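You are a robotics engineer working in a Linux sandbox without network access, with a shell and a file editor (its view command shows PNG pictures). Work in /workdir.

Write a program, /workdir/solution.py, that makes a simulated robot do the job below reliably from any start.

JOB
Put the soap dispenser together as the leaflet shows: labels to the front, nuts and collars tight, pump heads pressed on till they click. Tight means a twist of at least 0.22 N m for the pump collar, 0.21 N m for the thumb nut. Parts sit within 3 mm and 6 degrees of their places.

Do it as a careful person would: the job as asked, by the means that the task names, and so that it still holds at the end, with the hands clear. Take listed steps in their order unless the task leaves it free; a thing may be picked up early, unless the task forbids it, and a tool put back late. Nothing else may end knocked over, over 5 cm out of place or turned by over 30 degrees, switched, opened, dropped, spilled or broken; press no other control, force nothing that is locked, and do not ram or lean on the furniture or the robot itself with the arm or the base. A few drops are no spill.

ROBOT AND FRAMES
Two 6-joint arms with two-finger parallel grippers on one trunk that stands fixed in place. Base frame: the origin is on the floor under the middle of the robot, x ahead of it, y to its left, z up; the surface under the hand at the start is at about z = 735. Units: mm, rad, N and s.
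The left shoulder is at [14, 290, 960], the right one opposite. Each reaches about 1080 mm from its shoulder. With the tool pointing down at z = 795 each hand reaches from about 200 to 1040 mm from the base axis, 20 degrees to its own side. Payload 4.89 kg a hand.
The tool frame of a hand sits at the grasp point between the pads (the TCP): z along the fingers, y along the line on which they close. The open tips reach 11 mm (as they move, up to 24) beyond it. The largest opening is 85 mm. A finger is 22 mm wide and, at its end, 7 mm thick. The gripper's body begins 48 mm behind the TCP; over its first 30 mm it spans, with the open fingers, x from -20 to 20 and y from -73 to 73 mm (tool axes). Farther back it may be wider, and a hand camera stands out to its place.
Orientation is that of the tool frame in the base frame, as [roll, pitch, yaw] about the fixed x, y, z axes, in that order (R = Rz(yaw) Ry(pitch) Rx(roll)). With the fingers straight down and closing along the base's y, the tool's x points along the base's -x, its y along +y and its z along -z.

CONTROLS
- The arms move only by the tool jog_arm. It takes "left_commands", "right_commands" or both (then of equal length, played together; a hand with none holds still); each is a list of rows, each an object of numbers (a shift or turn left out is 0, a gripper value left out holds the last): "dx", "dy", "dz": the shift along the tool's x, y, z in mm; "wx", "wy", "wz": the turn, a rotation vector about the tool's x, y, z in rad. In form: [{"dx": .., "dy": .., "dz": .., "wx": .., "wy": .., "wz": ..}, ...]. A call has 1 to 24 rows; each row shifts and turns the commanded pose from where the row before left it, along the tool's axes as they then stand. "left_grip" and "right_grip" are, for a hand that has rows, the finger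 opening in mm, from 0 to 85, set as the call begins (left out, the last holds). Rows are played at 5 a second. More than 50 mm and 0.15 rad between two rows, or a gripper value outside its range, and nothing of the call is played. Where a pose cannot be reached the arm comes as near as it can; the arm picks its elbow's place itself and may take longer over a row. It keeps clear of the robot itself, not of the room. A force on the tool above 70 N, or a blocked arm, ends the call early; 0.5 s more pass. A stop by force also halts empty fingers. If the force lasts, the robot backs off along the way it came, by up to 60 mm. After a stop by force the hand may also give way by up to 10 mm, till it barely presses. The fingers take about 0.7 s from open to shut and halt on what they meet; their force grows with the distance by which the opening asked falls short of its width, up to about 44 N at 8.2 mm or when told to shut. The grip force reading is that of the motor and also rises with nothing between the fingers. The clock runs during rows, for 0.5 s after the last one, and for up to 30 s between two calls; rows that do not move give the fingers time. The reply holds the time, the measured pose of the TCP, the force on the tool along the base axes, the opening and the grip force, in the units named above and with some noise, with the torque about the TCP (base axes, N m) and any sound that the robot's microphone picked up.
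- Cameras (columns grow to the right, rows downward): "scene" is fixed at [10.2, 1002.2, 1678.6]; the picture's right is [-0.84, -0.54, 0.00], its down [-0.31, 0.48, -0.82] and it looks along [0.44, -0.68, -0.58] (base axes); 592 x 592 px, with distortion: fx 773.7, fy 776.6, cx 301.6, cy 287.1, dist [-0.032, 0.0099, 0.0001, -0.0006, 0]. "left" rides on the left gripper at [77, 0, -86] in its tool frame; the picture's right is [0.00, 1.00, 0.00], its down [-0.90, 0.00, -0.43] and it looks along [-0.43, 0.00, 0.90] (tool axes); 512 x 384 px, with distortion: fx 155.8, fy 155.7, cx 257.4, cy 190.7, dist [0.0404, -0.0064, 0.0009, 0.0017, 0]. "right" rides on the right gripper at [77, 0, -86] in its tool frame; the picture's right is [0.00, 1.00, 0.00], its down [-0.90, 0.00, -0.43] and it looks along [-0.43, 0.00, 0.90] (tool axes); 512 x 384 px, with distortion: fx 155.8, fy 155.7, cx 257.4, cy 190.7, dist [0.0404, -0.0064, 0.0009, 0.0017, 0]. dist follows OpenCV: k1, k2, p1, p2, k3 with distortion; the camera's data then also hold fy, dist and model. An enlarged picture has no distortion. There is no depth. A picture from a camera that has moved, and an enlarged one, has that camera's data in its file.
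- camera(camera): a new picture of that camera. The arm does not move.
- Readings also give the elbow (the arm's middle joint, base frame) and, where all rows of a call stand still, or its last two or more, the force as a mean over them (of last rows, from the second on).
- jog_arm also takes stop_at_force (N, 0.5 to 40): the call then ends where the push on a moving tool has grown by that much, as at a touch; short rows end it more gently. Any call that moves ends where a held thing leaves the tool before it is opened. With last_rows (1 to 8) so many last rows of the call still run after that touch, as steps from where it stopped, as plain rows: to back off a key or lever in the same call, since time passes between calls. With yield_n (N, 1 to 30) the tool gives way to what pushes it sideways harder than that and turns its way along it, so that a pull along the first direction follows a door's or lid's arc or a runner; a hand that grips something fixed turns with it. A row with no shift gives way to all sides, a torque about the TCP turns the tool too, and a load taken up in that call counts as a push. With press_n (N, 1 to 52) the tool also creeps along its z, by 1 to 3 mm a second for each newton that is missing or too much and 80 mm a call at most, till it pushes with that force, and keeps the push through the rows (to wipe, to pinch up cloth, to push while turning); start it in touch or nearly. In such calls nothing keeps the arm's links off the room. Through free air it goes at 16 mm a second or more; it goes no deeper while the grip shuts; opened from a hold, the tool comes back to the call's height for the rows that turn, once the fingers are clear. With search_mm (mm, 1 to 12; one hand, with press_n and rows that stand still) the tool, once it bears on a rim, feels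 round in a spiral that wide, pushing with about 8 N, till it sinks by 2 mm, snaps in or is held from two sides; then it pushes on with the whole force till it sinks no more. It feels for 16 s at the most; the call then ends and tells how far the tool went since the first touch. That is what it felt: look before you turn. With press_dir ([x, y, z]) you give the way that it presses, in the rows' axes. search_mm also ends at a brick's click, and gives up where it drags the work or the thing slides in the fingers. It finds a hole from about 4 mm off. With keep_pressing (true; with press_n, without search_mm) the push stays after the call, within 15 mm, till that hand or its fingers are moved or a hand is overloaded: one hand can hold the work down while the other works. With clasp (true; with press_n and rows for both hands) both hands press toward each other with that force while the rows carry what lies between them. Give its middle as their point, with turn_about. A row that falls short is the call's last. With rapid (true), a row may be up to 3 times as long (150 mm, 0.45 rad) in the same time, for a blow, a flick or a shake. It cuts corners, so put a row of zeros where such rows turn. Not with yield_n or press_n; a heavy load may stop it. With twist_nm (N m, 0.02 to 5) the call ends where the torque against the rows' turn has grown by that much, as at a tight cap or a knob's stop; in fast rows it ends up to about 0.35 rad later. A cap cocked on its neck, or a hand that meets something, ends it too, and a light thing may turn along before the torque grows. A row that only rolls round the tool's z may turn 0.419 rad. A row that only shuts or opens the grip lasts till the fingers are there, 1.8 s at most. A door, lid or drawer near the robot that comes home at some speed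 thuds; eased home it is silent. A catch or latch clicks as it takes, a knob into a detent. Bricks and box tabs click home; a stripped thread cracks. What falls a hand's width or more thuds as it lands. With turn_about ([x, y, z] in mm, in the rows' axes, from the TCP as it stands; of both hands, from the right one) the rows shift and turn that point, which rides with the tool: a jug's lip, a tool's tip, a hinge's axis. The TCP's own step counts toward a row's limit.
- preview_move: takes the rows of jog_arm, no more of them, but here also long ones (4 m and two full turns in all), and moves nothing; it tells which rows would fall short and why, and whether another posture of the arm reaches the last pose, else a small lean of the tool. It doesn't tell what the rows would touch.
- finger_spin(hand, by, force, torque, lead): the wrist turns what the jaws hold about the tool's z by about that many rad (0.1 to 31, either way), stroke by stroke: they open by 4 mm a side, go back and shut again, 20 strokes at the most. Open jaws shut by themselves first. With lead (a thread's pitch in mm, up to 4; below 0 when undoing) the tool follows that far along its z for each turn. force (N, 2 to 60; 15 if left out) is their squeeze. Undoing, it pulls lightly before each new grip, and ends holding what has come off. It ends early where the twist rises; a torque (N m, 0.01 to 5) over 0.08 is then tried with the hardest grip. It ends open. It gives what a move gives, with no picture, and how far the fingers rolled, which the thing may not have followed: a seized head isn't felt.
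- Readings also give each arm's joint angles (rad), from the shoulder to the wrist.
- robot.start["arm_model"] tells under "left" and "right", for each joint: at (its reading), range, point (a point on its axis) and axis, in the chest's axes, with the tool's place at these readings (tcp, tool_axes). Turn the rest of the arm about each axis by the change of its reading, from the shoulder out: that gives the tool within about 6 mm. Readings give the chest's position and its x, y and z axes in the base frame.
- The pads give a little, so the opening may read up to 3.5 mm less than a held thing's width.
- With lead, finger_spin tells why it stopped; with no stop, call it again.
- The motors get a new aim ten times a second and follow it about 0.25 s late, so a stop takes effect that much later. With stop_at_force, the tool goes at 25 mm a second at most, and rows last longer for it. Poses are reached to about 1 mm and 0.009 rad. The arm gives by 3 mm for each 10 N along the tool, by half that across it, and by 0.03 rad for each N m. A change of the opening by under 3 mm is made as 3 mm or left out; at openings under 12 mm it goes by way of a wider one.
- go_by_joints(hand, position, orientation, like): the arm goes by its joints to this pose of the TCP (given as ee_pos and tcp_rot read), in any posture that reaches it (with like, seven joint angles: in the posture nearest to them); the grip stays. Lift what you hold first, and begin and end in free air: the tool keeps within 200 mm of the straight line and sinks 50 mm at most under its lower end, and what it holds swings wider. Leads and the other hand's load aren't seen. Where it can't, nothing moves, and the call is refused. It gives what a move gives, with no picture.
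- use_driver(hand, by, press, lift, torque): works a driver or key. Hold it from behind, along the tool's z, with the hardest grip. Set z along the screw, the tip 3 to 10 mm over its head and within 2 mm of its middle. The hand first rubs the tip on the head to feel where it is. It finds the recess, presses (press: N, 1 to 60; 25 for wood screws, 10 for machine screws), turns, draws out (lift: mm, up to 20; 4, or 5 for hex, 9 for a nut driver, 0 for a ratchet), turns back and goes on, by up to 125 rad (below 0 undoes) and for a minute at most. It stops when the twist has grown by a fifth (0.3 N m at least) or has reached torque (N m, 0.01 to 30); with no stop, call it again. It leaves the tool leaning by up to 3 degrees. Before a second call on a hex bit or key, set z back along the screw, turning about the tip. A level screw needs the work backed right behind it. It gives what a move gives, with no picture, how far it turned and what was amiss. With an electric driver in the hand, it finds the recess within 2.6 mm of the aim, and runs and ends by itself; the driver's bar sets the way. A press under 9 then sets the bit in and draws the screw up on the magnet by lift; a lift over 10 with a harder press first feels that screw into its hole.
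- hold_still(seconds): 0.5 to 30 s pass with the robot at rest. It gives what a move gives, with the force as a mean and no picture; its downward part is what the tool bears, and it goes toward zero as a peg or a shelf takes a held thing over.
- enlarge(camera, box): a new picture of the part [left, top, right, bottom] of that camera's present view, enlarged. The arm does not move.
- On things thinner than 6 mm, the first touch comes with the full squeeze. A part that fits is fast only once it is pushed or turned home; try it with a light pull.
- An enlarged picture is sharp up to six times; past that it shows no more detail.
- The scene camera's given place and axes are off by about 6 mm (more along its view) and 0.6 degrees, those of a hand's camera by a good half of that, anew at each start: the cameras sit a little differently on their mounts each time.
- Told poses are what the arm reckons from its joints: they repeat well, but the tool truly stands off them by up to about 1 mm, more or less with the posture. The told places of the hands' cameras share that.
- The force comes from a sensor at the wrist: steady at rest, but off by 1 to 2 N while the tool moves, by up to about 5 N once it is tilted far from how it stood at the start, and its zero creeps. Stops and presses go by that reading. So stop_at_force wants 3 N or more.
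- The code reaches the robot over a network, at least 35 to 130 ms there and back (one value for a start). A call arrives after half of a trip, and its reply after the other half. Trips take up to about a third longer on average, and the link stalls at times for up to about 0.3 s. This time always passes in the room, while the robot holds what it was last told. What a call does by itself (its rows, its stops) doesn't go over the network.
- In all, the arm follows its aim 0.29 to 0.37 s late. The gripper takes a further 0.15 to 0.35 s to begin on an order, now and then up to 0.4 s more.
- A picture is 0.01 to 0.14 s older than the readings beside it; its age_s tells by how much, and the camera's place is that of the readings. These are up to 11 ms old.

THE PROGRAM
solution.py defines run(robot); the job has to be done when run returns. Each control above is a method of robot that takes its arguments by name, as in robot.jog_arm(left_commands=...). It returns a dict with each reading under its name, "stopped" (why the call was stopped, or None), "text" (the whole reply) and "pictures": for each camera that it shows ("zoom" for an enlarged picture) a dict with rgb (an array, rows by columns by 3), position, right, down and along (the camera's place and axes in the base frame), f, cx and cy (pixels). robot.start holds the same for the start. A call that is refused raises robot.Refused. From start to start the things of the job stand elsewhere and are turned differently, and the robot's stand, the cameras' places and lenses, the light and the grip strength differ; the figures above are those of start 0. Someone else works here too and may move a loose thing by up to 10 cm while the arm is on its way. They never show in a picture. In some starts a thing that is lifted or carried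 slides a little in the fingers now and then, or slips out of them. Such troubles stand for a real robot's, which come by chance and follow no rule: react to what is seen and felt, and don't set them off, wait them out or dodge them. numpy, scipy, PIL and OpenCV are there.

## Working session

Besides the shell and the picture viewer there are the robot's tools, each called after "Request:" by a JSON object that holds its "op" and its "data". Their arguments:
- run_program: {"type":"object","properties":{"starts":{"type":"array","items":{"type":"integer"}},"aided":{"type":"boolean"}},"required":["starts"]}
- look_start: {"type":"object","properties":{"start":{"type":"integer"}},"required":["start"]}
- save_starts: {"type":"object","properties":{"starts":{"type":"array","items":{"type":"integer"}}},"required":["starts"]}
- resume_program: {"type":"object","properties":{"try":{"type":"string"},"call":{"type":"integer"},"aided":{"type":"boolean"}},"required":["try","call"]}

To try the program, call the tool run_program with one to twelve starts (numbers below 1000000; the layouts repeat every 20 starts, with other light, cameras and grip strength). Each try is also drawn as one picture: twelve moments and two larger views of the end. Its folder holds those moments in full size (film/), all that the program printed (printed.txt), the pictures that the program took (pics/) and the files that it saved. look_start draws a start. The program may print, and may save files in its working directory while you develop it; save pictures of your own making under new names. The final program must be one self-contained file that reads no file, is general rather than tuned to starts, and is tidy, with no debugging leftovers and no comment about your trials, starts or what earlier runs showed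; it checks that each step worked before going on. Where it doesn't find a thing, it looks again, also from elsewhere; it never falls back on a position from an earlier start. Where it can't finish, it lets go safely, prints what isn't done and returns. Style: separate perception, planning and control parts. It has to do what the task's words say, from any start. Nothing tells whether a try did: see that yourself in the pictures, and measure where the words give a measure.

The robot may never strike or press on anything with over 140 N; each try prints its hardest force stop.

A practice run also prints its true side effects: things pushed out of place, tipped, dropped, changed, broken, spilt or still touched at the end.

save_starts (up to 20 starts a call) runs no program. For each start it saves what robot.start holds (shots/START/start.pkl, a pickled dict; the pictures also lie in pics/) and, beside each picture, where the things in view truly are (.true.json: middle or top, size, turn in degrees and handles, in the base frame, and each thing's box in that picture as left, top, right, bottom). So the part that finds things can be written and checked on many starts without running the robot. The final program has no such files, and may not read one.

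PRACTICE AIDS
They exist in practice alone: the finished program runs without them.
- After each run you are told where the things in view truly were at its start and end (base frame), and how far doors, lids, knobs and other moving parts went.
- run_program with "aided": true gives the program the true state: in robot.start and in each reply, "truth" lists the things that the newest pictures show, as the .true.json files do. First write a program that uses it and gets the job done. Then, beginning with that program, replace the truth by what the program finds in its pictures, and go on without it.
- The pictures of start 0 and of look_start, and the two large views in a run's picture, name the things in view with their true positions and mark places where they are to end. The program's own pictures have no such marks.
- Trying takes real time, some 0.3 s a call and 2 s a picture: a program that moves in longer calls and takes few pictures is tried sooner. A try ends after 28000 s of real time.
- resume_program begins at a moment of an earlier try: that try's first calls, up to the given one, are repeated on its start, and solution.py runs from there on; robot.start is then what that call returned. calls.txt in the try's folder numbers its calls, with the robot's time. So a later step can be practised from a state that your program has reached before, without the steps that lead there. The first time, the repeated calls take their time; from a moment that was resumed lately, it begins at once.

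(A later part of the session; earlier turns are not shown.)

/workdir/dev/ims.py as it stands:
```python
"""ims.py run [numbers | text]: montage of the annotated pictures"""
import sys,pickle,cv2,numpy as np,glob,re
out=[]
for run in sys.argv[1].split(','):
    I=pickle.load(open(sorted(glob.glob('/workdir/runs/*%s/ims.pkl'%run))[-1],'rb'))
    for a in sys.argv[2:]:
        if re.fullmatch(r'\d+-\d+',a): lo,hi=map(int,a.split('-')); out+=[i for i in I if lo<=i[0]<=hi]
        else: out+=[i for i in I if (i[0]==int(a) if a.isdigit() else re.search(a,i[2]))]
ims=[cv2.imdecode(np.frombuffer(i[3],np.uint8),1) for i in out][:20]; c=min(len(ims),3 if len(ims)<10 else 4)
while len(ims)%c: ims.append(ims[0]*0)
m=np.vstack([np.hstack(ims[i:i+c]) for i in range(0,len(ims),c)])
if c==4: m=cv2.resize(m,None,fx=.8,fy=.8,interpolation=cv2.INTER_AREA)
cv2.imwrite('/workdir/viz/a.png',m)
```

Request:
{"op": "run_program", "data": {"starts": [5,101,102,103]}}

```text
start 5: the program ran to its end; ended at 850 s after 503 calls; force stops 0; side effects: none; picture: runs/015_start5/film.png
truly, at the start (base frame, mm): dispenser stand middle [691.0, -14.0, 816.0], turned -90.0 degrees; green dispenser bottle middle [699.0, 280.0, 813.0], turned -15.0 degrees; dip pump middle [732.0, -239.0, 828.0], turned -90.0 degrees; green name tag middle [553.0, -390.0, 764.0], turned -90.0 degrees; orange dispenser bottle middle [738.0, 356.0, 813.0], turned 2.0 degrees; dip pump middle [733.0, -314.0, 828.0], turned -90.0 degrees; orange name tag middle [552.0, -240.0, 764.0], turned -90.0 degrees; purple dispenser bottle middle [725.0, 199.0, 813.0], turned -90.0 degrees; dip pump middle [733.0, -389.0, 828.0], turned -90.0 degrees; purple name tag middle [553.0, -315.0, 764.0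], turned -90.0 degrees; lock bar middle [551.0, -15.0, 759.0], turned -90.0 degrees; pump collar middle [634.0, 284.0, 757.0], turned -90.0 degrees; pump head middle [632.0, -239.0, 758.0], turned -90.0 degrees; pump collar middle [648.0, 381.0, 757.0], turned -5.0 degrees; pump head middle [632.0, -314.0, 758.0], turned -90.0 degrees; pump collar middle [654.0, 188.0, 757.0], turned 134.0 degrees
truly, at the end (base frame, mm): dispenser stand middle [691.0, -14.0, 816.0], turned -90.0 degrees; green dispenser bottle middle [696.0, 64.0, 825.0], turned -90.0 degrees; dip pump middle [732.0, -239.0, 828.0], turned -90.0 degrees; green name tag middle [656.0, 64.0, 776.0], turned -90.0 degrees; orange dispenser bottle middle [696.0, -14.0, 825.0], turned -89.0 degrees; dip pump middle [733.0, -314.0, 828.0], turned -90.0 degrees; orange name tag middle [658.0, -14.0, 776.0], turned -90.0 degrees; purple dispenser bottle middle [697.0, -92.0, 825.0], turned -90.0 degrees; dip pump middle [733.0, -389.0, 828.0], turned -90.0 degrees; purple name tag middle [660.0, -92.0, 776.0], turned -90.0 degrees; lock bar middle [545.0, -19.0, 759.0], turned -89.0 degrees; pump collar middle [634.0, 284.0, 757.0], turned -90.0 degrees; pump head middle [630.0, -240.0, 756.0], turned -88.0 degrees; pump collar middle [648.0, 381.0, 757.0], turned -5.0 degrees; pump head middle [632.0, -314.0, 758.0], turned -90.0 degrees; pump collar middle [654.0, 188.0, 757.0], turned 134.0 degrees
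................................................................................................................................................................................................................................................................................................................................................................................................................................................................................................................................................................................................................................................................................................................................................................................................................................................................................................................................................................................................................................................................................................................................................................................................................................................................................................................................................................................................................................................................................................................................................................................................................................................................................................................................................................................................................................................................................................................................................................................................................................................................................................................................................................................................................................................................................................................................................................................................................................................................................................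...................................................................................................

start 101: the program ran to its end; ended at 372 s after 159 calls; force stops 0; side effects: none; picture: runs/015_start101/film.png
truly, at the start (base frame, mm): dispenser stand middle [750.0, 28.0, 816.0], turned 92.0 degrees; green dispenser bottle middle [623.0, 511.0, 762.0], turned -63.0 degrees; dip pump middle [840.0, -207.0, 828.0], turned -90.0 degrees; green name tag middle [660.0, -357.0, 764.0], turned -90.0 degrees; orange dispenser bottle middle [861.0, 339.0, 813.0], turned -128.0 degrees; dip pump middle [840.0, -282.0, 828.0], turned -90.0 degrees; orange name tag middle [660.0, -207.0, 764.0], turned -90.0 degrees; purple dispenser bottle middle [516.0, 310.0, 762.0], turned -176.0 degrees; dip pump middle [840.0, -357.0, 828.0], turned -90.0 degrees; purple name tag middle [660.0, -282.0, 764.0], turned -90.0 degrees; lock bar middle [660.0, 18.0, 759.0], turned -90.0 degrees; pump collar middle [745.0, 316.0, 757.0], turned -90.0 degrees; pump head middle [739.0, -207.0, 758.0], turned -90.0 degrees; pump collar middle [745.0, 401.0, 757.0], turned -90.0 degrees; pump head middle [739.0, -282.0, 758.0], turned -90.0 degrees; pump collar middle [745.0, 231.0, 757.0], turned -90.0 degrees
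truly, at the end (base frame, mm): dispenser stand middle [750.0, 28.0, 816.0], turned 92.0 degrees; green dispenser bottle middle [623.0, 511.0, 762.0], turned -63.0 degrees; dip pump middle [840.0, -207.0, 828.0], turned -90.0 degrees; green name tag middle [786.0, -49.0, 776.0], turned 92.0 degrees; orange dispenser bottle middle [746.0, 28.0, 825.0], turned 92.0 degrees; dip pump middle [840.0, -282.0, 828.0], turned -90.0 degrees; orange name tag middle [783.0, 29.0, 776.0], turned 92.0 degrees; purple dispenser bottle middle [516.0, 310.0, 762.0], turned -176.0 degrees; dip pump middle [840.0, -357.0, 828.0], turned -90.0 degrees; purple name tag middle [782.0, 107.0, 776.0], turned 92.0 degrees; lock bar middle [660.0, 18.0, 759.0], turned -90.0 degrees; pump collar middle [745.0, 316.0, 757.0], turned -90.0 degrees; pump head middle [739.0, -207.0, 758.0], turned -90.0 degrees; pump collar middle [745.0, 401.0, 757.0], turned -90.0 degrees; pump head middle [739.0, -282.0, 758.0], turned -90.0 degrees; pump collar middle [745.0, 231.0, 757.0], turned -90.0 degrees
..............................................................................................................................................................................................................................................................................................................................................................................................................................................................................................................................................................................................................................................................................................................................................................................................................................................................................................................................................................................................................................................................................................................................................................................................................................................................................................................................................................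.....................................................................................................................................................................................................................................................................................................................................................................................................................................................................................................................................................................................................................................................................................................................................................................................................................................................................................................................................................................................................................................................................................................................................................................................................................................

start 102: the program ran to its end; ended at 1081 s after 700 calls; force stops 0; side effects: sd bar is still touched; picture: runs/015_start102/film.png
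truly, at the start (base frame, mm): dispenser stand middle [675.0, 18.0, 816.0], turned -85.0 degrees; green dispenser bottle middle [683.0, 318.0, 813.0], turned -85.0 degrees; dip pump middle [736.0, -202.0, 828.0], turned -85.0 degrees; green name tag middle [570.0, -368.0, 764.0], turned -85.0 degrees; orange dispenser bottle middle [657.0, 418.0, 813.0], turned 150.0 degrees; dip pump middle [743.0, -277.0, 828.0], turned -85.0 degrees; orange name tag middle [556.0, -218.0, 764.0], turned -85.0 degrees; purple dispenser bottle middle [503.0, 515.0, 762.0], turned -168.0 degrees; dip pump middle [749.0, -351.0, 828.0], turned -85.0 degrees; purple name tag middle [563.0, -293.0, 764.0], turned -85.0 degrees; lock bar middle [536.0, 6.0, 759.0], turned -85.0 degrees; pump collar middle [593.0, 310.0, 757.0], turned -85.0 degrees; pump head middle [636.0, -211.0, 758.0], turned -85.0 degrees; pump collar middle [585.0, 395.0, 757.0], turned -85.0 degrees; pump head middle [642.0, -286.0, 758.0], turned -85.0 degrees; pump collar middle [618.0, 213.0, 757.0], turned 70.0 degrees
truly, at the end (base frame, mm): dispenser stand middle [675.0, 18.0, 816.0], turned -85.0 degrees; green dispenser bottle middle [673.0, 97.0, 825.0], turned -85.0 degrees; dip pump middle [736.0, -202.0, 828.0], turned -85.0 degrees; green name tag middle [634.0, 92.0, 776.0], turned -85.0 degrees; orange dispenser bottle middle [680.0, 19.0, 825.0], turned -85.0 degrees; dip pump middle [743.0, -277.0, 828.0], turned -85.0 degrees; orange name tag middle [642.0, 16.0, 776.0], turned -85.0 degrees; purple dispenser bottle middle [688.0, -59.0, 825.0], turned -85.0 degrees; dip pump middle [749.0, -351.0, 828.0], turned -85.0 degrees; purple name tag middle [649.0, -62.0, 776.0], turned -85.0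 degrees; lock bar middle [329.0, 346.0, 1059.0], turned 0.0 degrees; pump collar middle [593.0, 310.0, 757.0], turned -85.0 degrees; pump head middle [636.0, -211.0, 758.0], turned -85.0 degrees; pump collar middle [585.0, 395.0, 757.0], turned -85.0 degrees; pump head middle [642.0, -286.0, 758.0], turned -85.0 degrees; pump collar middle [618.0, 213.0, 757.0], turned 70.0 degrees
..............................................................................................................................................................................................................................................................................................................................................................................................................................................................................................................................................................................................................................................................................................................................................................................................................................................................................................................................................................................................................................................................................................................................................................................................................................................................................................................................................................................................................................................................................................................................................................................................................................................................................................................................................................................................................................................................................................................................................................................................................................................................................................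.....................................................................................................................................................................................................................................................................................................................................................................................................................................................................................................

start 103: the program ran to its end; ended at 550 s after 297 calls; force stops 0; side effects: none; picture: runs/015_start103/film.png
truly, at the start (base frame, mm): dispenser stand middle [661.0, -12.0, 816.0], turned -88.0 degrees; green dispenser bottle middle [734.0, 289.0, 813.0], turned 152.0 degrees; dip pump middle [708.0, -235.0, 828.0], turned -88.0 degrees; green name tag middle [532.0, -391.0, 764.0], turned -88.0 degrees; orange dispenser bottle middle [652.0, 493.0, 762.0], turned -70.0 degrees; dip pump middle [710.0, -310.0, 828.0], turned -88.0 degrees; orange name tag middle [528.0, -241.0, 764.0], turned -88.0 degrees; purple dispenser bottle middle [690.0, 202.0, 813.0], turned -88.0 degrees; dip pump middle [712.0, -385.0, 828.0], turned -88.0 degrees; purple name tag middle [530.0, -316.0, 764.0], turned -88.0 degrees; lock bar middle [521.0, -16.0, 759.0], turned -88.0 degrees; pump collar middle [622.0, 265.0, 757.0], turned 88.0 degrees; pump head middle [607.0, -238.0, 758.0], turned -88.0 degrees; pump collar middle [613.0, 384.0, 757.0], turned 126.0 degrees; pump head middle [609.0, -313.0, 758.0], turned -88.0 degrees; pump collar middle [606.0, 185.0, 757.0], turned 33.0 degrees
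truly, at the end (base frame, mm): dispenser stand middle [661.0, -12.0, 816.0], turned -88.0 degrees; green dispenser bottle middle [664.0, 67.0, 825.0], turned -88.0 degrees; dip pump middle [708.0, -235.0, 828.0], turned -88.0 degrees; green name tag middle [625.0, 65.0, 776.0], turned -88.0 degrees; orange dispenser bottle middle [667.0, -11.0, 825.0], turned -88.0 degrees; dip pump middle [710.0, -310.0, 828.0], turned -88.0 degrees; orange name tag middle [628.0, -12.0, 776.0], turned -88.0 degrees; purple dispenser bottle middle [668.0, -90.0, 825.0], turned -88.0 degrees; dip pump middle [712.0, -385.0, 828.0], turned -88.0 degrees; purple name tag middle [630.0, -90.0, 776.0], turned -88.0 degrees; lock bar middle [588.0, -20.0, 832.0], turned -24.0 degrees; pump collar middle [622.0, 265.0, 757.0], turned 88.0 degrees; pump head middle [607.0, -238.0, 758.0], turned -88.0 degrees; pump collar middle [613.0, 384.0, 757.0], turned 126.0 degrees; pump head middle [609.0, -313.0, 758.0], turned -88.0 degrees; pump collar middle [606.0, 185.0, 757.0], turned 33.0 degrees
..........................................................................................................................................................................................................................................................................................................................................................................................................................................................................................................................................................................................................................................................................................................................................................................................................................................................................................................................................................................................................................................................................................................................................................................................................................................................................................................................................................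.........................................................................................................................................................................................................................................................................................................................................................................................................................................................................................................................................................................................................................................................................................................................................................................................................................................................................................................................................................................................................................................................................................................................................................................................................................................
```

```bash
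cd /workdir && for s in 5 101 102 103; do echo == $s; grep -nE "calib|SHORT|Trying|Giving|Error|heard" runs/015_start$s/printed.txt | cut -c1-420 | awk -F: '{k=$0; sub(/^[0-9]+:/,"",k); if(k!=p) print; p=k}' | head -14; done
```

```text
== 5
11:  calib [ 0.93 -2.83  6.84] [ 0.15 -0.2  -0.17] (550.7 -14.9 757.0 yaw -89.7 tilt 0.0) [0.87, 0.89, 0.88, 0.9, 0.96, 0.9]
25:  calib [ 1.32  1.25 -0.05] [-0.37 -0.12  0.1 ] (551.0 -15.3 757.0 yaw -89.8 tilt 0.0) [0.86, 0.86, 0.87, 0.87, 0.91, 0.85]
247:Trying again: the lock bar doesn't go in.
326:    #296 t505 l n17  p[691.6, -14.2, 1075.4] F[-0.7, 0.9, -0.9] Mz-0.02 w30.4 g0 STOP the held thing left the tool; the commanded pose i ['heard: thud']
327:Trying again: the lock bar slipped out of the fingers.
407:Trying again: the lock bar doesn't go in.
512:  SHORT (537.4 -14.6 779.6 yaw 90.5 tilt 180.0) (538.0 -16.6 785.2 yaw 90.4 tilt 179.7) time_s: 792.7 | left_ee_pos: [538.0, -16.6, 785.2] | left_tcp_rot: [3.136, 0.002, 1.578] | left_contact_force: [-0.8, -0.1, -0.4] | left_mean force: [-0.8, -0.28, 0.02] | left_wrist_torque: [0.01, -0.12, -0.04] | left_grip_width: 81.9 | left_gripper_force: 0.1 | left_joint angles: [0.532, 0.637, 0.0, 1.71, 2.353, 1.573, -1.03]
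514:Trying again: the fingers didn't get hold of the lock bar.
519:Trying again: the lock bar has moved.
529:  SHORT (526.7 -15.0 780.2 yaw 90.7 tilt 180.0) (526.6 -16.9 785.5 yaw 90.6 tilt 179.9) time_s: 805.2 | left_ee_pos: [526.6, -16.9, 785.5] | left_tcp_rot: [-3.14, 0.0, 1.581] | left_contact_force: [-1.3, 0.0, -0.2] | left_mean force: [-1.12, -0.26, 0.1] | left_wrist_torque: [0.01, -0.21, -0.02] | left_grip_width: 81.9 | left_gripper_force: 0.1 | left_joint angles: [0.541, 0.623, 0.0, 1.733, 2.354, 1.569, -1.019] 
531:Trying again: the fingers didn't get hold of the lock bar.
536:Trying again: the lock bar has moved.
546:  SHORT (543.6 -14.8 779.6 yaw 90.7 tilt 180.0) (543.5 -16.8 785.4 yaw 90.6 tilt 179.8) time_s: 817.0 | left_ee_pos: [543.5, -16.8, 785.4] | left_tcp_rot: [-3.138, 0.0, 1.581] | left_contact_force: [-0.3, -0.2, -0.2] | left_mean force: [-0.36, -0.09, 0.15] | left_wrist_torque: [0.03, -0.04, -0.03] | left_grip_width: 82.7 | left_gripper_force: 0.0 | left_joint angles: [0.527, 0.646, 0.0, 1.691, 2.335, 1.569, -1.03
548:Trying again: the fingers didn't get hold of the lock bar.
== 101
11:  calib [-1.55  0.84 -1.95] [-0.01  0.39  0.27] (660.4 18.4 757.0 yaw 90.1 tilt 0.0) [0.9, 0.87, 0.88, 0.89, 0.9, 0.91]
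25:  calib [ 1.12 -0.89  4.96] [-0.28  0.34 -0.31] (659.7 18.1 757.0 yaw -90.1 tilt 0.0) [0.89, 0.86, 0.9, 0.95, 0.85, 0.87]
152:Trying again: the fingers didn't get hold of the green bottle.
178:Trying again: the right arm fell short of its goal.
182:  SHORT (330.0 -345.0 1080.0 yaw 180.0 tilt 180.0) (255.9 -319.2 1107.9 yaw 173.1 tilt 176.5) time_s: 321.1 | left_ee_pos: [329.8, 344.6, 1080.7] | left_tcp_rot: [-3.138, 0.002, -3.141] | left_contact_force: [-0.4, 0.6, -0.5] | left_wrist_torque: [-0.11, -0.03, 0.0] | left_grip_width: 35.5 | left_gripper_force: 0.0 | left_joint angles: [-0.23, -0.618, 0.0, 2.147, 1.529, 1.567, -0.23] | left_elbow: [-178.1, 356.9,
183:Trying again: the right arm fell short of its goal.
187:  SHORT (457.2 305.7 792.2 yaw 3.6 tilt 125.0) (445.3 269.8 1107.4 yaw -4.6 tilt 128.5) time_s: 332.9 | left_ee_pos: [329.9, 347.6, 1078.7] | left_tcp_rot: [-3.117, -0.001, -3.133] | left_contact_force: [0.1, 14.9, -5.0] | left_wrist_torque: [-0.77, 0.01, 0.25] | left_grip_width: 35.2 | left_gripper_force: 0.0 | left_joint angles: [-0.262, -0.621, 0.0, 2.152, 1.522, 1.548, -0.253] | left_elbow: [-176.9, 348.8, 13
188:Trying again: the right arm fell short of its goal.
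192:  SHORT (330.0 -345.0 1080.0 yaw 180.0 tilt 180.0) (300.4 -337.0 1088.1 yaw 177.0 tilt 178.7) time_s: 343.7 | left_ee_pos: [329.8, 344.4, 1080.6] | left_tcp_rot: [-3.138, 0.002, -3.142] | left_contact_force: [-0.3, 0.2, -0.2] | left_wrist_torque: [-0.04, -0.03, 0.0] | left_grip_width: 35.5 | left_gripper_force: 0.1 | left_joint angles: [-0.23, -0.618, 0.0, 2.147, 1.529, 1.567, -0.23] | left_elbow: [-178.1, 357.0,
193:Trying again: the right arm fell short of its goal.
201:  SHORT (330.0 -345.0 1080.0 yaw 180.0 tilt 180.0) (259.5 -320.6 1102.9 yaw 173.5 tilt 176.8) time_s: 365.9 | left_ee_pos: [329.7, 344.4, 1080.7] | left_tcp_rot: [-3.138, 0.002, -3.142] | left_contact_force: [-0.2, 0.1, -0.8] | left_wrist_torque: [-0.03, -0.02, 0.0] | left_grip_width: 35.5 | left_gripper_force: 0.0 | left_joint angles: [-0.23, -0.618, 0.0, 2.147, 1.529, 1.567, -0.23] | left_elbow: [-177.9, 357.0,
202:Trying again: the right arm fell short of its goal.
204:Giving up: row 2 steps farther than a row can; nothing moved.
== 102
11:  calib [-1.47 -1.71 -0.09] [-0.56 -0.28  0.41] (535.8 5.2 757.0 yaw -84.8 tilt 0.0) [0.87, 0.84, 0.85, 0.88, 0.93, 0.86]
25:  calib [ 2.45 -1.58 -5.11] [0.19 0.02 0.2 ] (534.9 5.6 757.0 yaw -84.8 tilt 0.0) [0.85, 0.86, 0.86, 0.87, 0.91, 0.85]
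251:Trying again: the lock bar doesn't go in.
497:Trying again: the stand can't be made out.
777:Giving up: the lock bar doesn't go on.
== 103
11:  calib [-0.5  -2.41  0.59] [-0.28 -0.06 -0.22] (520.9 -15.5 757.0 yaw -88.4 tilt 0.0) [0.89, 0.89, 0.88, 0.88, 0.95, 0.88]
25:  calib [ 2.96 -1.66 -6.62] [-0.06  0.06  0.15] (520.9 -15.9 757.0 yaw 91.7 tilt 0.0) [0.84, 0.88, 0.87, 0.84, 0.91, 0.8]
251:Trying again: the lock bar doesn't go in.
283:    #246 t416 l n17  p[656.1, -11.5, 1075.5] F[-0.2, 0.0, 1.0] Mz0.00 w27.7 g0 STOP the held thing left the tool; the commanded pose i ['heard: thud']
284:Trying again: the lock bar slipped out of the fingers.
359:Giving up: the lock bar is nowhere to be seen.
```

```bash
cd /workdir && sed -n '193,222p;243,252p;318,345p' runs/015_start5/printed.txt | cut -c1-150; echo; sed -n '138,182p' runs/015_start101/printed.txt | cut -c1-170; sed -n '182p' runs/015_start101/printed.txt | cut -c480-; grep -c . runs/015_start101/printed.txt;  python3 dev/ims.py 015_start5 38-46
```

```text
  near bottle [37] score 0.69 (696.2 -14.0 759.0 yaw -90.7 tilt 0.0) moved [0.35 0.19 0.  ] 1.1
FIND_FRONT #167 purple bottle real 479
    #168 t304 l n18 {'grip': 85.0} p[694.5, 181.8, 954.0] F[-0.2, -0.3, 0.0] Mz-0.04 w84.8 g0  
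  near bottle [38] score 0.65 (724.0 198.8 747.0 yaw 0.7 tilt 0.0) moved [-1.1  -0.17 -0.  ] 1.3
PICK #169 purple bottle left w24 tilt 0 real 484
    #170 t309 l n14 {'grip': 36.0} p[723.3, 198.3, 931.6] F[0.0, -0.6, -0.2] Mz-0.01 w36.4 g0  
  near bottle [39] score 0.64 (724.3 199.2 747.0 yaw -89.3 tilt 0.0) moved [0.28 0.36 0.  ] 0.0
    #172 t311 l n2  p[723.3, 198.5, 921.7] F[0.3, -0.1, 0.0] Mz0.00 w36.4 g0  
    #173 t312 l n1  p[724.3, 199.2, 920.9] F[0.1, -0.3, 0.4] Mz-0.01 w36.4 g0  
    #174 t314 l n8 {'force': 8} p[724.8, 199.4, 880.8] F[0.3, -0.1, -0.2] Mz-0.02 w36.4 g0  
    #175 t315 l n1 {'grip': 14.0} p[724.9, 199.4, 880.8] F[0.4, -0.2, -0.1] Mz-0.02 w23.9 g32  
    #176 t317 l n3  p[724.9, 199.5, 926.4] F[-0.2, -0.1, -1.1] Mz-0.01 w23.9 g32  
MOUNT #176 ('bottle', (78, 0, 12)) (696.3 -92.2 759.0 yaw -89.7 tilt 0.0) real 498
    #177 t320 l n16  p[695.3, -92.8, 973.3] F[-0.5, -0.3, -0.6] Mz-0.02 w23.9 g32  
  inhand bottle 40 score 0.52 was 0.48 [ 1.44 -1.   -2.16] [ 0.04 -0.51  0.04]
  near stand [41, 42] score 0.63 (695.9 -14.2 747.0 yaw -89.6 tilt 0.0) moved [-0.01 -0.02  0.  ] 0.1
    #181 t323 l n1  p[697.9, -93.9, 971.2] F[-0.3, -0.3, -0.9] Mz-0.01 w23.9 g31  
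    #182 t325 l n4  p[697.5, -93.8, 924.3] F[0.5, -0.2, -1.2] Mz0.00 w23.9 g32  
    #183 t326 l n1  p[698.1, -93.2, 924.0] F[-0.1, -0.3, -1.0] Mz0.01 w23.9 g32  
    #184 t329 l n12 {'force': 6.0} p[698.0, -93.6, 893.2] F[-0.4, -0.7, -0.3] Mz-0.03 w23.9 g32 STOP the force on the tool changed by as much as was a
    #185 t330 l n1 {'grip': 36.0} p[698.0, -93.6, 893.2] F[-0.4, -0.7, -0.6] Mz-0.03 w35.9 g0  
    #186 t331 l n1 {'grip': 36.0} p[698.0, -93.6, 893.2] F[-0.7, -0.4, -0.4] Mz-0.02 w35.9 g0  
    #187 t332 l n3  p[698.0, -93.4, 943.4] F[-0.1, -0.5, -0.4] Mz-0.03 w35.9 g0  
  near bottle [43] score 0.58 (696.3 -91.9 759.0 yaw -89.4 tilt 0.0) moved [-0.18  0.32  0.  ] 0.1
FIND_FRONT #188 lock bar real 527
PICK #188 lock bar left w40 tilt 0 real 527
    #189 t335 l n8 {'grip': 52.0} p[550.0, -14.7, 829.9] F[0.2, -0.3, 0.0] Mz0.00 w52.0 g0  
  near lock bar [44] score 0.77 (550.7 -14.7 757.0 yaw -89.6 tilt 0.0) moved [-0.33  0.52 -0.  ] 0.1
    #191 t337 l n2  p[550.1, -14.5, 820.1] F[0.3, -0.3, 0.1] Mz-0.03 w52.0 g0  
    #192 t338 l n1  p[550.1, -14.6, 820.2] F[0.3, -0.6, 0.0] Mz-0.03 w52.0 g0  
  inhand lock bar 57 score 0.77 was 0.66 [ 0.8  -0.05 -0.12] [-0.   -1.49 -0.16]
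  near stand [58, 59] score 0.11 (710.1 -46.4 747.0 yaw -89.7 tilt 0.0) moved [ 13.43 -32.61   0.  ] 0.0
    #218 t383 l n17  p[665.0, -13.9, 1074.9] F[-0.2, -0.4, -2.2] Mz-0.03 w40.0 g35  
  near stand [60] score 0.57 (696.5 -13.8 747.0 yaw -89.7 tilt 0.0) moved [-0.17 -0.01 -0.  ] 0.0
Trying again: the lock bar doesn't go in.
SET_DOWN #219 (552.0 -15.6 757.0 yaw -89.8 tilt 0.0) real 610
    #220 t389 l n20  p[550.8, -16.2, 833.0] F[-0.4, -0.2, -1.1] Mz-0.01 w40.0 g35  
  inhand lock bar 61 score 0.92 was 0.88 [ 0.24 -0.16 -0.2 ] [ 0.   -1.09 -0.08]
    #222 t390 l n1  p[550.9, -16.2, 833.1] F[-0.3, 0.0, -1.3] Mz-0.03 w40.0 g35  
    #223 t391 l n3  p[551.1, -16.3, 811.1] F[-0.3, -0.2, -1.4] Mz-0.02 w40.0 g34  
  near stand [88, 89] score 0.26 (688.6 -54.4 747.0 yaw -89.7 tilt 0.0) moved [ -7.94 -40.54   0.  ] 0.0
    #288 t491 l n17  p[665.0, -13.7, 1075.1] F[-0.1, 0.8, -1.1] Mz-0.02 w40.0 g33  
  near stand [90] score 0.58 (696.3 -13.9 747.0 yaw -89.7 tilt 0.0) moved [-0.16 -0.06 -0.  ] 0.0
    #290 t496 l n17  p[696.4, -14.6, 963.5] F[-0.7, 0.8, -1.7] Mz-0.01 w40.0 g33  
  inhand lock bar 91 score 0.78 was 0.78 [ 0.05 -0.4   0.01] [-0.01 -0.05 -0.01]
  near stand [92, 93] score 0.28 (688.6 -40.9 747.0 yaw -89.5 tilt 0.0) moved [ -7.74 -27.05   0.  ] 0.2
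    #294 t502 l n17  p[664.6, -14.5, 1075.1] F[-0.4, 0.5, -1.9] Mz-0.03 w40.0 g33  
  near stand [94] score 0.59 (696.7 -13.8 747.0 yaw -89.7 tilt 0.0) moved [ 0.34  0.11 -0.  ] 0.0
    #296 t505 l n17  p[691.6, -14.2, 1075.4] F[-0.7, 0.9, -0.9] Mz-0.02 w30.4 g0 STOP the held thing left the tool; the commanded pose i ['heard: thud
Trying again: the lock bar slipped out of the fingers.
SEARCH #296 lock bar real 810
    #297 t511 l n21 {'grip': 85.0} p[681.3, -31.3, 986.0] F[-0.8, 0.3, -0.1] Mz-0.02 w85.3 g0  
    #299 t515 l n17 {'grip': 85.0} p[681.9, 4.2, 985.7] F[-0.4, 0.1, -0.5] Mz-0.02 w85.3 g0  
  near lock bar  score -0.03 (551.3 -21.1 757.0 yaw -90.1 tilt 0.0) moved [-0.76 -5.45 -0.  ] 0.3
  near lock bar  score 0.10 (696.3 -15.7 864.7 yaw -89.6 tilt 0.0) moved [-0.33 -1.97 -0.  ] 0.1
  adopt lock bar False [-0.03, 0.1] (551.3 -21.1 757.0 yaw -90.1 tilt 0.0) [95, 96]
  adopt lock bar False [0.53, 0.52, 0.33, 0.28] (606.5 -106.9 747.0 yaw -96.7 tilt 0.0) [97, 98]
    #301 t522 l n17 {'grip': 85.0} p[712.5, -14.1, 985.7] F[-0.7, 0.2, -0.8] Mz-0.02 w85.3 g0  
  near lock bar  score -0.02 (548.8 -25.4 757.0 yaw -92.5 tilt 0.0) moved [-3.17 -9.7   0.  ] 2.7
  near lock bar  score 0.13 (693.7 -15.8 864.7 yaw -89.3 tilt 0.0) moved [-2.94 -2.02 -0.  ] 0.3
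  adopt lock bar False [-0.02, 0.13] (548.8 -25.4 757.0 yaw -92.5 tilt 0.0) [99, 100, 101]
  adopt lock bar False [0.52, 0.41, 0.4, 0.39] (607.0 -106.9 747.0 yaw 83.7 tilt 0.0) [102, 103, 104]
    #303 t530 l n24 {'grip': 85.0} p[426.4, 431.6, 1072.2] F[-0.4, 0.4, -0.6] Mz-0.02 w85.3 g0  
    #304 t533 l n9 {'grip': 85.0} p[323.1, 593.6, 1072.1] F[0.0, 0.3, -0.4] Mz-0.01 w85.3 g0  
    #306 t534 l n5 {'grip': 85.0} p[323.9, 453.8, 1072.1] F[-0.8, 0.4, -0.2] Mz0.00 w85.3 g0  
  near lock bar  score -0.04 (549.0 -19.4 757.0 yaw -92.4 tilt 0.0) moved [-3.04 -3.78  0.  ] 2.6
  near lock bar  score 0.00 (696.7 -13.8 864.7 yaw -89.7 tilt 0.0) moved [0. 0. 0.] 0.0
  adopt lock bar False [-0.04, 0.0] (549.0 -19.4 757.0 yaw -92.4 tilt 0.0) [105, 106]

    #111 t236 r n3  p[786.0, 107.0, 847.9] F[0.3, -0.5, -0.2] Mz-0.01 w58.0 g0  
  near name tag [20] score 0.76 (781.4 107.0 759.0 yaw 91.4 tilt 0.0) moved [ 0.42 -0.2  -0.  ] 0.0
PICK #112 green bottle left w54 tilt 35 real 377
    #113 t245 r n24  p[484.9, -186.7, 1080.0] F[0.6, 0.2, 0.5] Mz0.00 w57.6 g0  
    #114 t248 r n12  p[329.8, -344.4, 1079.8] F[0.5, 0.3, 0.3] Mz-0.01 w57.6 g0  
    #115 t254 l n24 {'grip': 66.0} p[596.9, 563.8, 936.5] F[-1.4, 0.3, -0.2] Mz0.19 w65.5 g0  
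    #116 t256 l n3 {'grip': 66.0} p[597.7, 563.8, 792.2] F[-1.2, 0.6, 0.0] Mz0.16 w65.5 g0  
  near bottle [21] score 0.83 (653.3 452.0 762.0 yaw -153.2 tilt 90.0) moved [0.08 0.08 0.  ] 0.4
    #118 t257 l n2  p[600.1, 556.5, 786.3] F[-1.6, 1.0, -0.2] Mz0.18 w65.5 g0  
    #119 t258 l n1  p[600.1, 556.7, 786.5] F[-1.7, 0.9, -0.3] Mz0.19 w65.5 g0  
    #120 t261 l n9 {'force': 8} p[615.2, 528.3, 763.9] F[-1.6, 0.9, 0.0] Mz0.18 w65.5 g0  
    #121 t262 l n1 {'grip': 44.0} p[615.1, 528.2, 763.8] F[-1.7, 0.5, -0.1] Mz0.22 w57.1 g40  
    #122 t264 l n1 {'grip': 66.0} p[615.1, 528.2, 763.8] F[-1.6, 0.5, -0.1] Mz0.21 w66.5 g0  
    #123 t265 l n2  p[596.1, 564.2, 792.5] F[-2.0, 0.1, 0.0] Mz0.26 w66.5 g0  
Trying again: the fingers didn't get hold of the green bottle.
FIND_FRONT #123 orange bottle real 404
PICK #123 orange bottle left w24 tilt 0 real 404
    #124 t268 l n13 {'grip': 36.0} p[861.6, 340.2, 931.4] F[0.0, -0.1, -0.3] Mz-0.01 w36.4 g0  
  near bottle [22] score 0.83 (861.3 339.5 747.0 yaw -128.1 tilt 0.0) moved [-0.51 -0.47  0.  ] 0.1
    #126 t270 l n2  p[861.4, 340.6, 921.5] F[-0.1, -0.2, 0.2] Mz0.02 w36.4 g0  
    #127 t271 l n1  p[860.9, 339.4, 921.2] F[-0.1, -0.4, 0.3] Mz0.01 w36.4 g0  
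    #128 t274 l n9 {'force': 8} p[861.3, 339.5, 881.0] F[0.5, 0.0, -0.1] Mz0.01 w36.4 g0  
    #129 t275 l n1 {'grip': 14.0} p[861.3, 339.5, 881.0] F[0.3, 0.1, 0.0] Mz0.01 w24.0 g38  
    #130 t276 l n3  p[861.1, 339.6, 926.5] F[0.0, -0.2, -0.5] Mz0.00 w24.0 g38  
MOUNT #130 ('bottle', (0, 0, 12)) (744.1 28.2 759.0 yaw 91.5 tilt 0.0) real 421
    #131 t282 l n24  p[744.6, 28.8, 973.8] F[0.1, 0.0, -0.7] Mz0.00 w24.0 g39  
  inhand bottle 23 score 0.87 was 0.85 [ 0.06 -0.09 -1.22] [-0.04 -0.52  0.03]
  near stand [24, 25] score 0.65 (745.4 28.3 747.0 yaw 91.7 tilt 0.0) moved [1.26 0.06 0.  ] 0.2
    #135 t284 l n1  p[745.7, 28.7, 973.9] F[0.2, -0.2, -0.7] Mz0.01 w24.0 g39  
    #136 t286 l n4  p[745.7, 28.7, 926.9] F[-0.5, 0.3, 0.0] Mz0.02 w24.0 g38  
    #137 t287 l n1  p[745.8, 28.5, 925.8] F[-0.2, -0.1, -0.3] Mz0.02 w24.0 g39  
    #138 t290 l n12 {'force': 6.0} p[745.7, 28.5, 892.9] F[-0.8, 0.1, 2.6] Mz0.03 w24.0 g38  
    #139 t292 l n1 {'grip': 36.0} p[745.7, 28.3, 894.0] F[-0.2, 0.2, 0.4] Mz0.00 w36.0 g0  
    #140 t293 l n1 {'grip': 36.0} p[745.8, 28.3, 893.9] F[0.3, 0.0, 0.3] Mz0.01 w36.0 g0  
    #141 t294 l n3  p[745.4, 28.6, 944.3] F[0.4, -0.1, -0.1] Mz-0.01 w36.0 g0  
  near bottle [26] score 0.87 (745.7 27.5 759.0 yaw 92.1 tilt 0.0) moved [ 0.34 -0.77  0.  ] 0.4
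PICK #142 purple bottle right w54 tilt 35 real 459
    #143 t301 l n15  p[329.7, 344.5, 1080.3] F[-0.3, -0.1, -1.2] Mz0.00 w35.5 g0  
    #144 t307 r n24 {'grip': 66.0} p[415.2, 95.7, 1080.0] F[1.9, -1.0, -0.5] Mz0.06 w65.5 g0  
    #145 t310 r n17 {'grip': 66.0} p[451.6, 278.6, 1085.3] F[7.5, -35.9, 10.0] Mz3.97 w66.0 g0  
Trying again: the right arm fell short of its goal.
PICK #145 green bottle left w54 tilt 35 real 475
    #146 t318 r n24  p[310.4, -149.2, 1102.8] F[1.6, 0.2, -0.2] Mz-0.03 w65.5 g0  
    #147 t321 r n10  p[255.9, -319.2, 1107.9] F[1.1, -0.1, 0.3] Mz-0.01 w65.5 g0  
  SHORT (330.0 -345.0 1080.0 yaw 180.0 tilt 180.0) (255.9 -319.2 1107.9 yaw 173.1 tilt 176.5) time_s: 321.1 | left_ee_pos: [329.8, 344.6, 1080.7] | left_tcp_rot: [-3.138,
t: [-3.088, 0.029, 3.021] | right_con [-0.105, -0.798, 0.0, 2.138, 1.37, 1.627, 0.016]
209
```

View /workdir/viz/a.png

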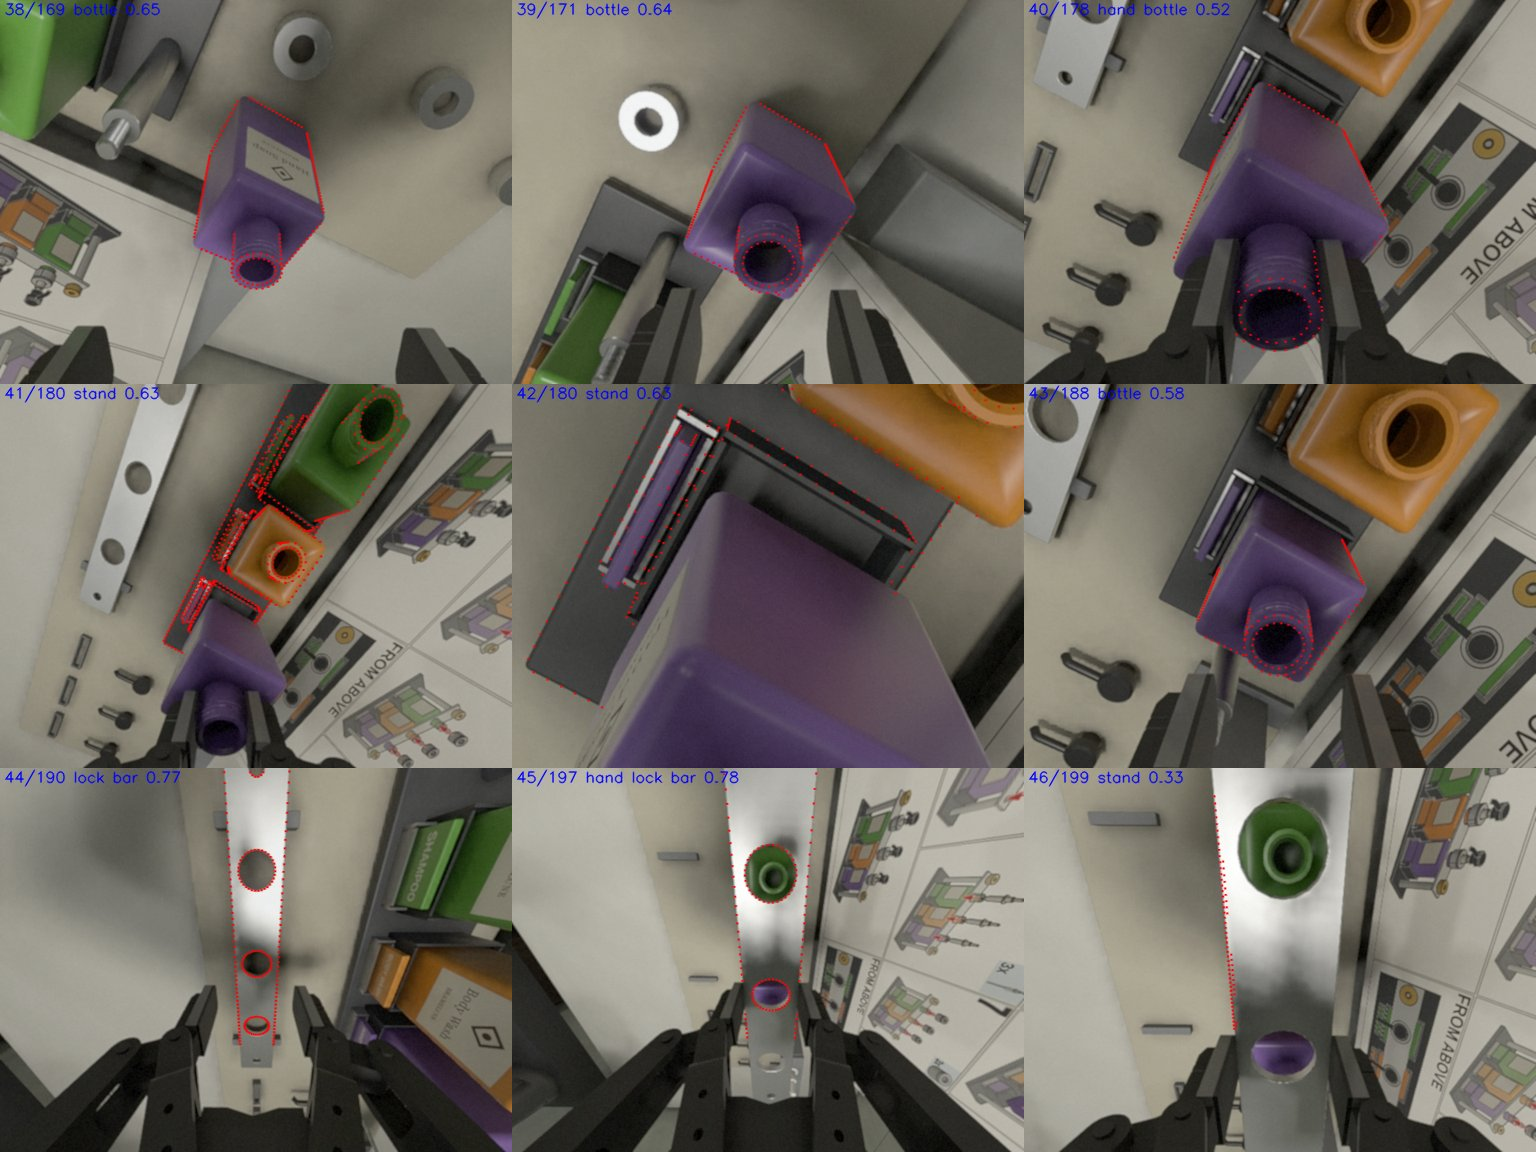

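```bash
cd /workdir && for s in 5 103 102; do echo == $s; grep -E "inhand|PICK .*bar|thud" runs/015_start$s/printed.txt | cut -c1-110 | head -24; done; grep -E "inhand" runs/015_start101/printed.txt | cut -c1-110;  python3 dev/ims.py 015_start103 'search' ; cp viz/a.png viz/b.png; python3 - <<'E'
import cv2,glob,numpy as np
a=cv2.imread('viz/b.png')[:307,:820]
b=[cv2.resize(cv2.imread(sorted(glob.glob('runs/015_start%d/film/*'%s))[k]),(410,307)) for s,k in ((103,-1),(5,8))]
cv2.imwrite('viz/a.png',np.hstack([a]+b))
E
```

```text
== 5
  inhand name tag 10 score 0.89 was 0.70 [-1.47 -0.63  1.27] [-0.2  -1.02  0.08]
  inhand name tag 16 score 0.83 was 0.75 [-0.87 -0.85  0.59] [-0.2  -0.79  0.06]
  inhand name tag 22 score 0.87 was 0.67 [-1.3  -0.24  1.14] [-0.1  -1.38  0.15]
  inhand bottle 27 score 0.77 was 0.76 [ 0.69  0.02 -0.39] [-0.11 -0.15 -0.02]
  inhand bottle 34 score 0.75 was 0.65 [ 0.84  0.46 -0.55] [-0.47 -0.11  0.  ]
  inhand bottle 40 score 0.52 was 0.48 [ 1.44 -1.   -2.16] [ 0.04 -0.51  0.04]
PICK #188 lock bar left w40 tilt 0 real 527
  inhand lock bar 45 score 0.78 was 0.69 [ 0.71 -0.26 -1.27] [-0.   -1.36 -0.22]
  inhand lock bar 49 score 0.77 was 0.64 [ 0.79 -0.35 -1.05] [-0.   -1.51 -0.21]
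  inhand lock bar 53 score 0.78 was 0.71 [ 0.74 -0.16 -0.68] [-0.01 -1.29 -0.17]
  inhand lock bar 57 score 0.77 was 0.66 [ 0.8  -0.05 -0.12] [-0.   -1.49 -0.16]
  inhand lock bar 61 score 0.92 was 0.88 [ 0.24 -0.16 -0.2 ] [ 0.   -1.09 -0.08]
PICK #229 lock bar left w40 tilt 0 real 635
  inhand lock bar 64 score 0.78 was 0.72 [ 0.38 -0.35 -1.4 ] [-0.   -1.45 -0.18]
  inhand lock bar 68 score 0.78 was 0.73 [ 0.44 -0.1  -0.89] [-0.   -1.47 -0.22]
  inhand lock bar 72 score 0.79 was 0.69 [ 0.19 -0.55 -0.74] [-0.01 -1.3  -0.13]
  inhand lock bar 76 score 0.79 was 0.75 [ 0.44 -0.17 -0.6 ] [-0.01 -1.43 -0.11]
  inhand lock bar 80 score 0.91 was 0.87 [ 0.43 -0.22 -0.54] [-0.01 -1.55 -0.05]
PICK #270 lock bar left w40 tilt 0 real 742
  inhand lock bar 83 score 0.78 was 0.76 [ 0.34 -0.15 -1.57] [-0.01 -1.69 -0.11]
  inhand lock bar 87 score 0.79 was 0.76 [-0.07  0.09  0.87] [-0.01  0.11 -0.02]
  inhand lock bar 91 score 0.78 was 0.78 [ 0.05 -0.4   0.01] [-0.01 -0.05 -0.01]
    #296 t505 l n17  p[691.6, -14.2, 1075.4] F[-0.7, 0.9, -0.9] Mz-0.02 w30.4 g0 STOP the held thing left the 
PICK #327 lock bar left w40 tilt 0 real 915
== 103
  inhand name tag 5 score 0.91 was 0.74 [-0.66 -0.06  1.05] [ 0.04 -1.39 -0.07]
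  inhand name tag 11 score 0.86 was 0.58 [-0.64  0.31 -0.35] [ 0.01 -1.49 -0.  ]
  inhand name tag 17 score 0.87 was 0.67 [-1.45 -0.19  0.96] [ 0.04 -1.49 -0.03]
  inhand bottle 23 score 0.69 was 0.68 [ 0.35  0.1  -0.96] [-0.05 -0.24  0.02]
  inhand bottle 28 score 1.00 was 0.84 [1.84 0.15 0.71] [ 0.27 -0.52 -0.2 ]
  inhand bottle 32 score 0.82 was 0.82 [ 0.36 -0.09 -0.75] [0.16 0.04 0.05]
  inhand bottle 37 score 0.57 was 0.49 [ 1.43 -0.47 -1.04] [ 0.3  -0.28  0.03]
PICK #185 lock bar left w40 tilt 0 real 513
  inhand lock bar 42 score 0.81 was 0.79 [ 0.41  0.09 -1.52] [ 0.01 -1.48 -0.09]
  inhand lock bar 46 score 0.84 was 0.80 [ 0.27 -0.05  0.76] [ 0.    0.16 -0.03]
  inhand lock bar 50 score 0.83 was 0.83 [-0.11  0.07  0.14] [ 0.    0.1  -0.01]
  inhand lock bar 54 score 0.83 was 0.82 [0.25 0.07 0.06] [0.   0.13 0.03]
  inhand lock bar 58 score 0.91 was 0.81 [0.29 0.22 0.84] [0.01 0.13 0.09]
PICK #226 lock bar left w40 tilt 0 real 617
  inhand lock bar 61 score 0.84 was 0.79 [ 0.23 -0.15 -2.1 ] [ 0.   -1.7  -0.06]
  inhand lock bar 65 score 0.84 was 0.80 [0.21 0.09 0.81] [ 0.    0.26 -0.03]
    #246 t416 l n17  p[656.1, -11.5, 1075.5] F[-0.2, 0.0, 1.0] Mz0.00 w27.7 g0 STOP the held thing left the to
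== 102
  inhand name tag 5 score 0.86 was 0.64 [-1.16  0.01  0.51] [-0.11 -1.19  0.12]
  inhand name tag 11 score 0.80 was 0.65 [-0.92  0.3   0.46] [-0.11 -0.95  0.15]
  inhand name tag 17 score 0.84 was 0.61 [-0.98 -0.38  0.28] [-0.02 -1.17  0.04]
  inhand bottle 22 score 0.60 was 0.59 [ 0.88 -0.06 -1.14] [ 0.02 -0.23  0.18]
  inhand bottle 28 score 0.75 was 0.73 [ 0.55  0.03 -1.04] [ 0.14 -0.32  0.01]
  inhand bottle 33 score 0.97 was 0.90 [ 1.21 -0.09  0.3 ] [ 0.17 -0.19 -0.13]
  inhand bottle 37 score 0.61 was 0.58 [ 0.25 -0.05 -1.29] [ 0.1  -0.34  0.02]
PICK #185 lock bar left w40 tilt 0 real 526
  inhand lock bar 42 score 0.81 was 0.73 [-0.35  0.04 -1.53] [-0.   -1.31  0.05]
  inhand lock bar 46 score 0.81 was 0.76 [0.29 0.19 0.27] [-0.   -0.3   0.03]
  inhand lock bar 50 score 0.80 was 0.73 [0.48 0.18 0.38] [-0.   -0.32  0.02]
  inhand lock bar 54 score 0.79 was 0.74 [0.51 0.24 0.03] [ 0.   -0.46 -0.02]
  inhand lock bar 58 score 0.83 was 0.77 [0.29 0.04 1.  ] [ 0.01 -0.34  0.05]
PICK #226 lock bar left w40 tilt 0 real 628
  inhand lock bar 61 score 0.81 was 0.75 [-0.25  0.2  -1.02] [-0.   -1.49 -0.01]
  inhand lock bar 65 score 0.81 was 0.77 [ 0.16  0.21 -0.66] [ 0.   -1.47 -0.05]
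  inhand lock bar 69 score 0.79 was 0.75 [ 0.07  0.28 -0.57] [-0.   -1.46  0.02]
  inhand lock bar 73 score 0.81 was 0.76 [-0.21  0.22 -0.88] [-0.   -1.54 -0.03]
  inhand lock bar 77 score 0.81 was 0.76 [-0.15 -0.26 -0.77] [ 0.01 -1.79  0.05]
PICK #267 lock bar left w40 tilt 0 real 731
  inhand lock bar 80 score 0.80 was 0.80 [ 0.39  0.16 -0.77] [-0.   -1.26 -0.02]
  inhand lock bar 84 score 0.81 was 0.80 [ 0.36 -0.05 -1.21] [ 0.   -1.58  0.06]
  inhand lock bar 88 score 0.81 was 0.80 [ 0.39  0.1  -0.44] [ 0.   -1.13 -0.01]
  inhand lock bar 92 score 0.81 was 0.78 [ 0.66 -0.04 -0.64] [-0.   -0.99  0.03]
  inhand name tag 5 score 0.87 was 0.65 [-1.38 -0.16  0.71] [-0.12 -1.15  0.12]
  inhand name tag 11 score 0.85 was 0.73 [-1.1  -0.57  1.23] [-0.08 -1.29 -0.1 ]
  inhand name tag 17 score 0.89 was 0.62 [-1.26 -0.18  0.53] [-0.24 -0.95  0.27]
  inhand bottle 23 score 0.87 was 0.85 [ 0.06 -0.09 -1.22] [-0.04 -0.52  0.03]
```

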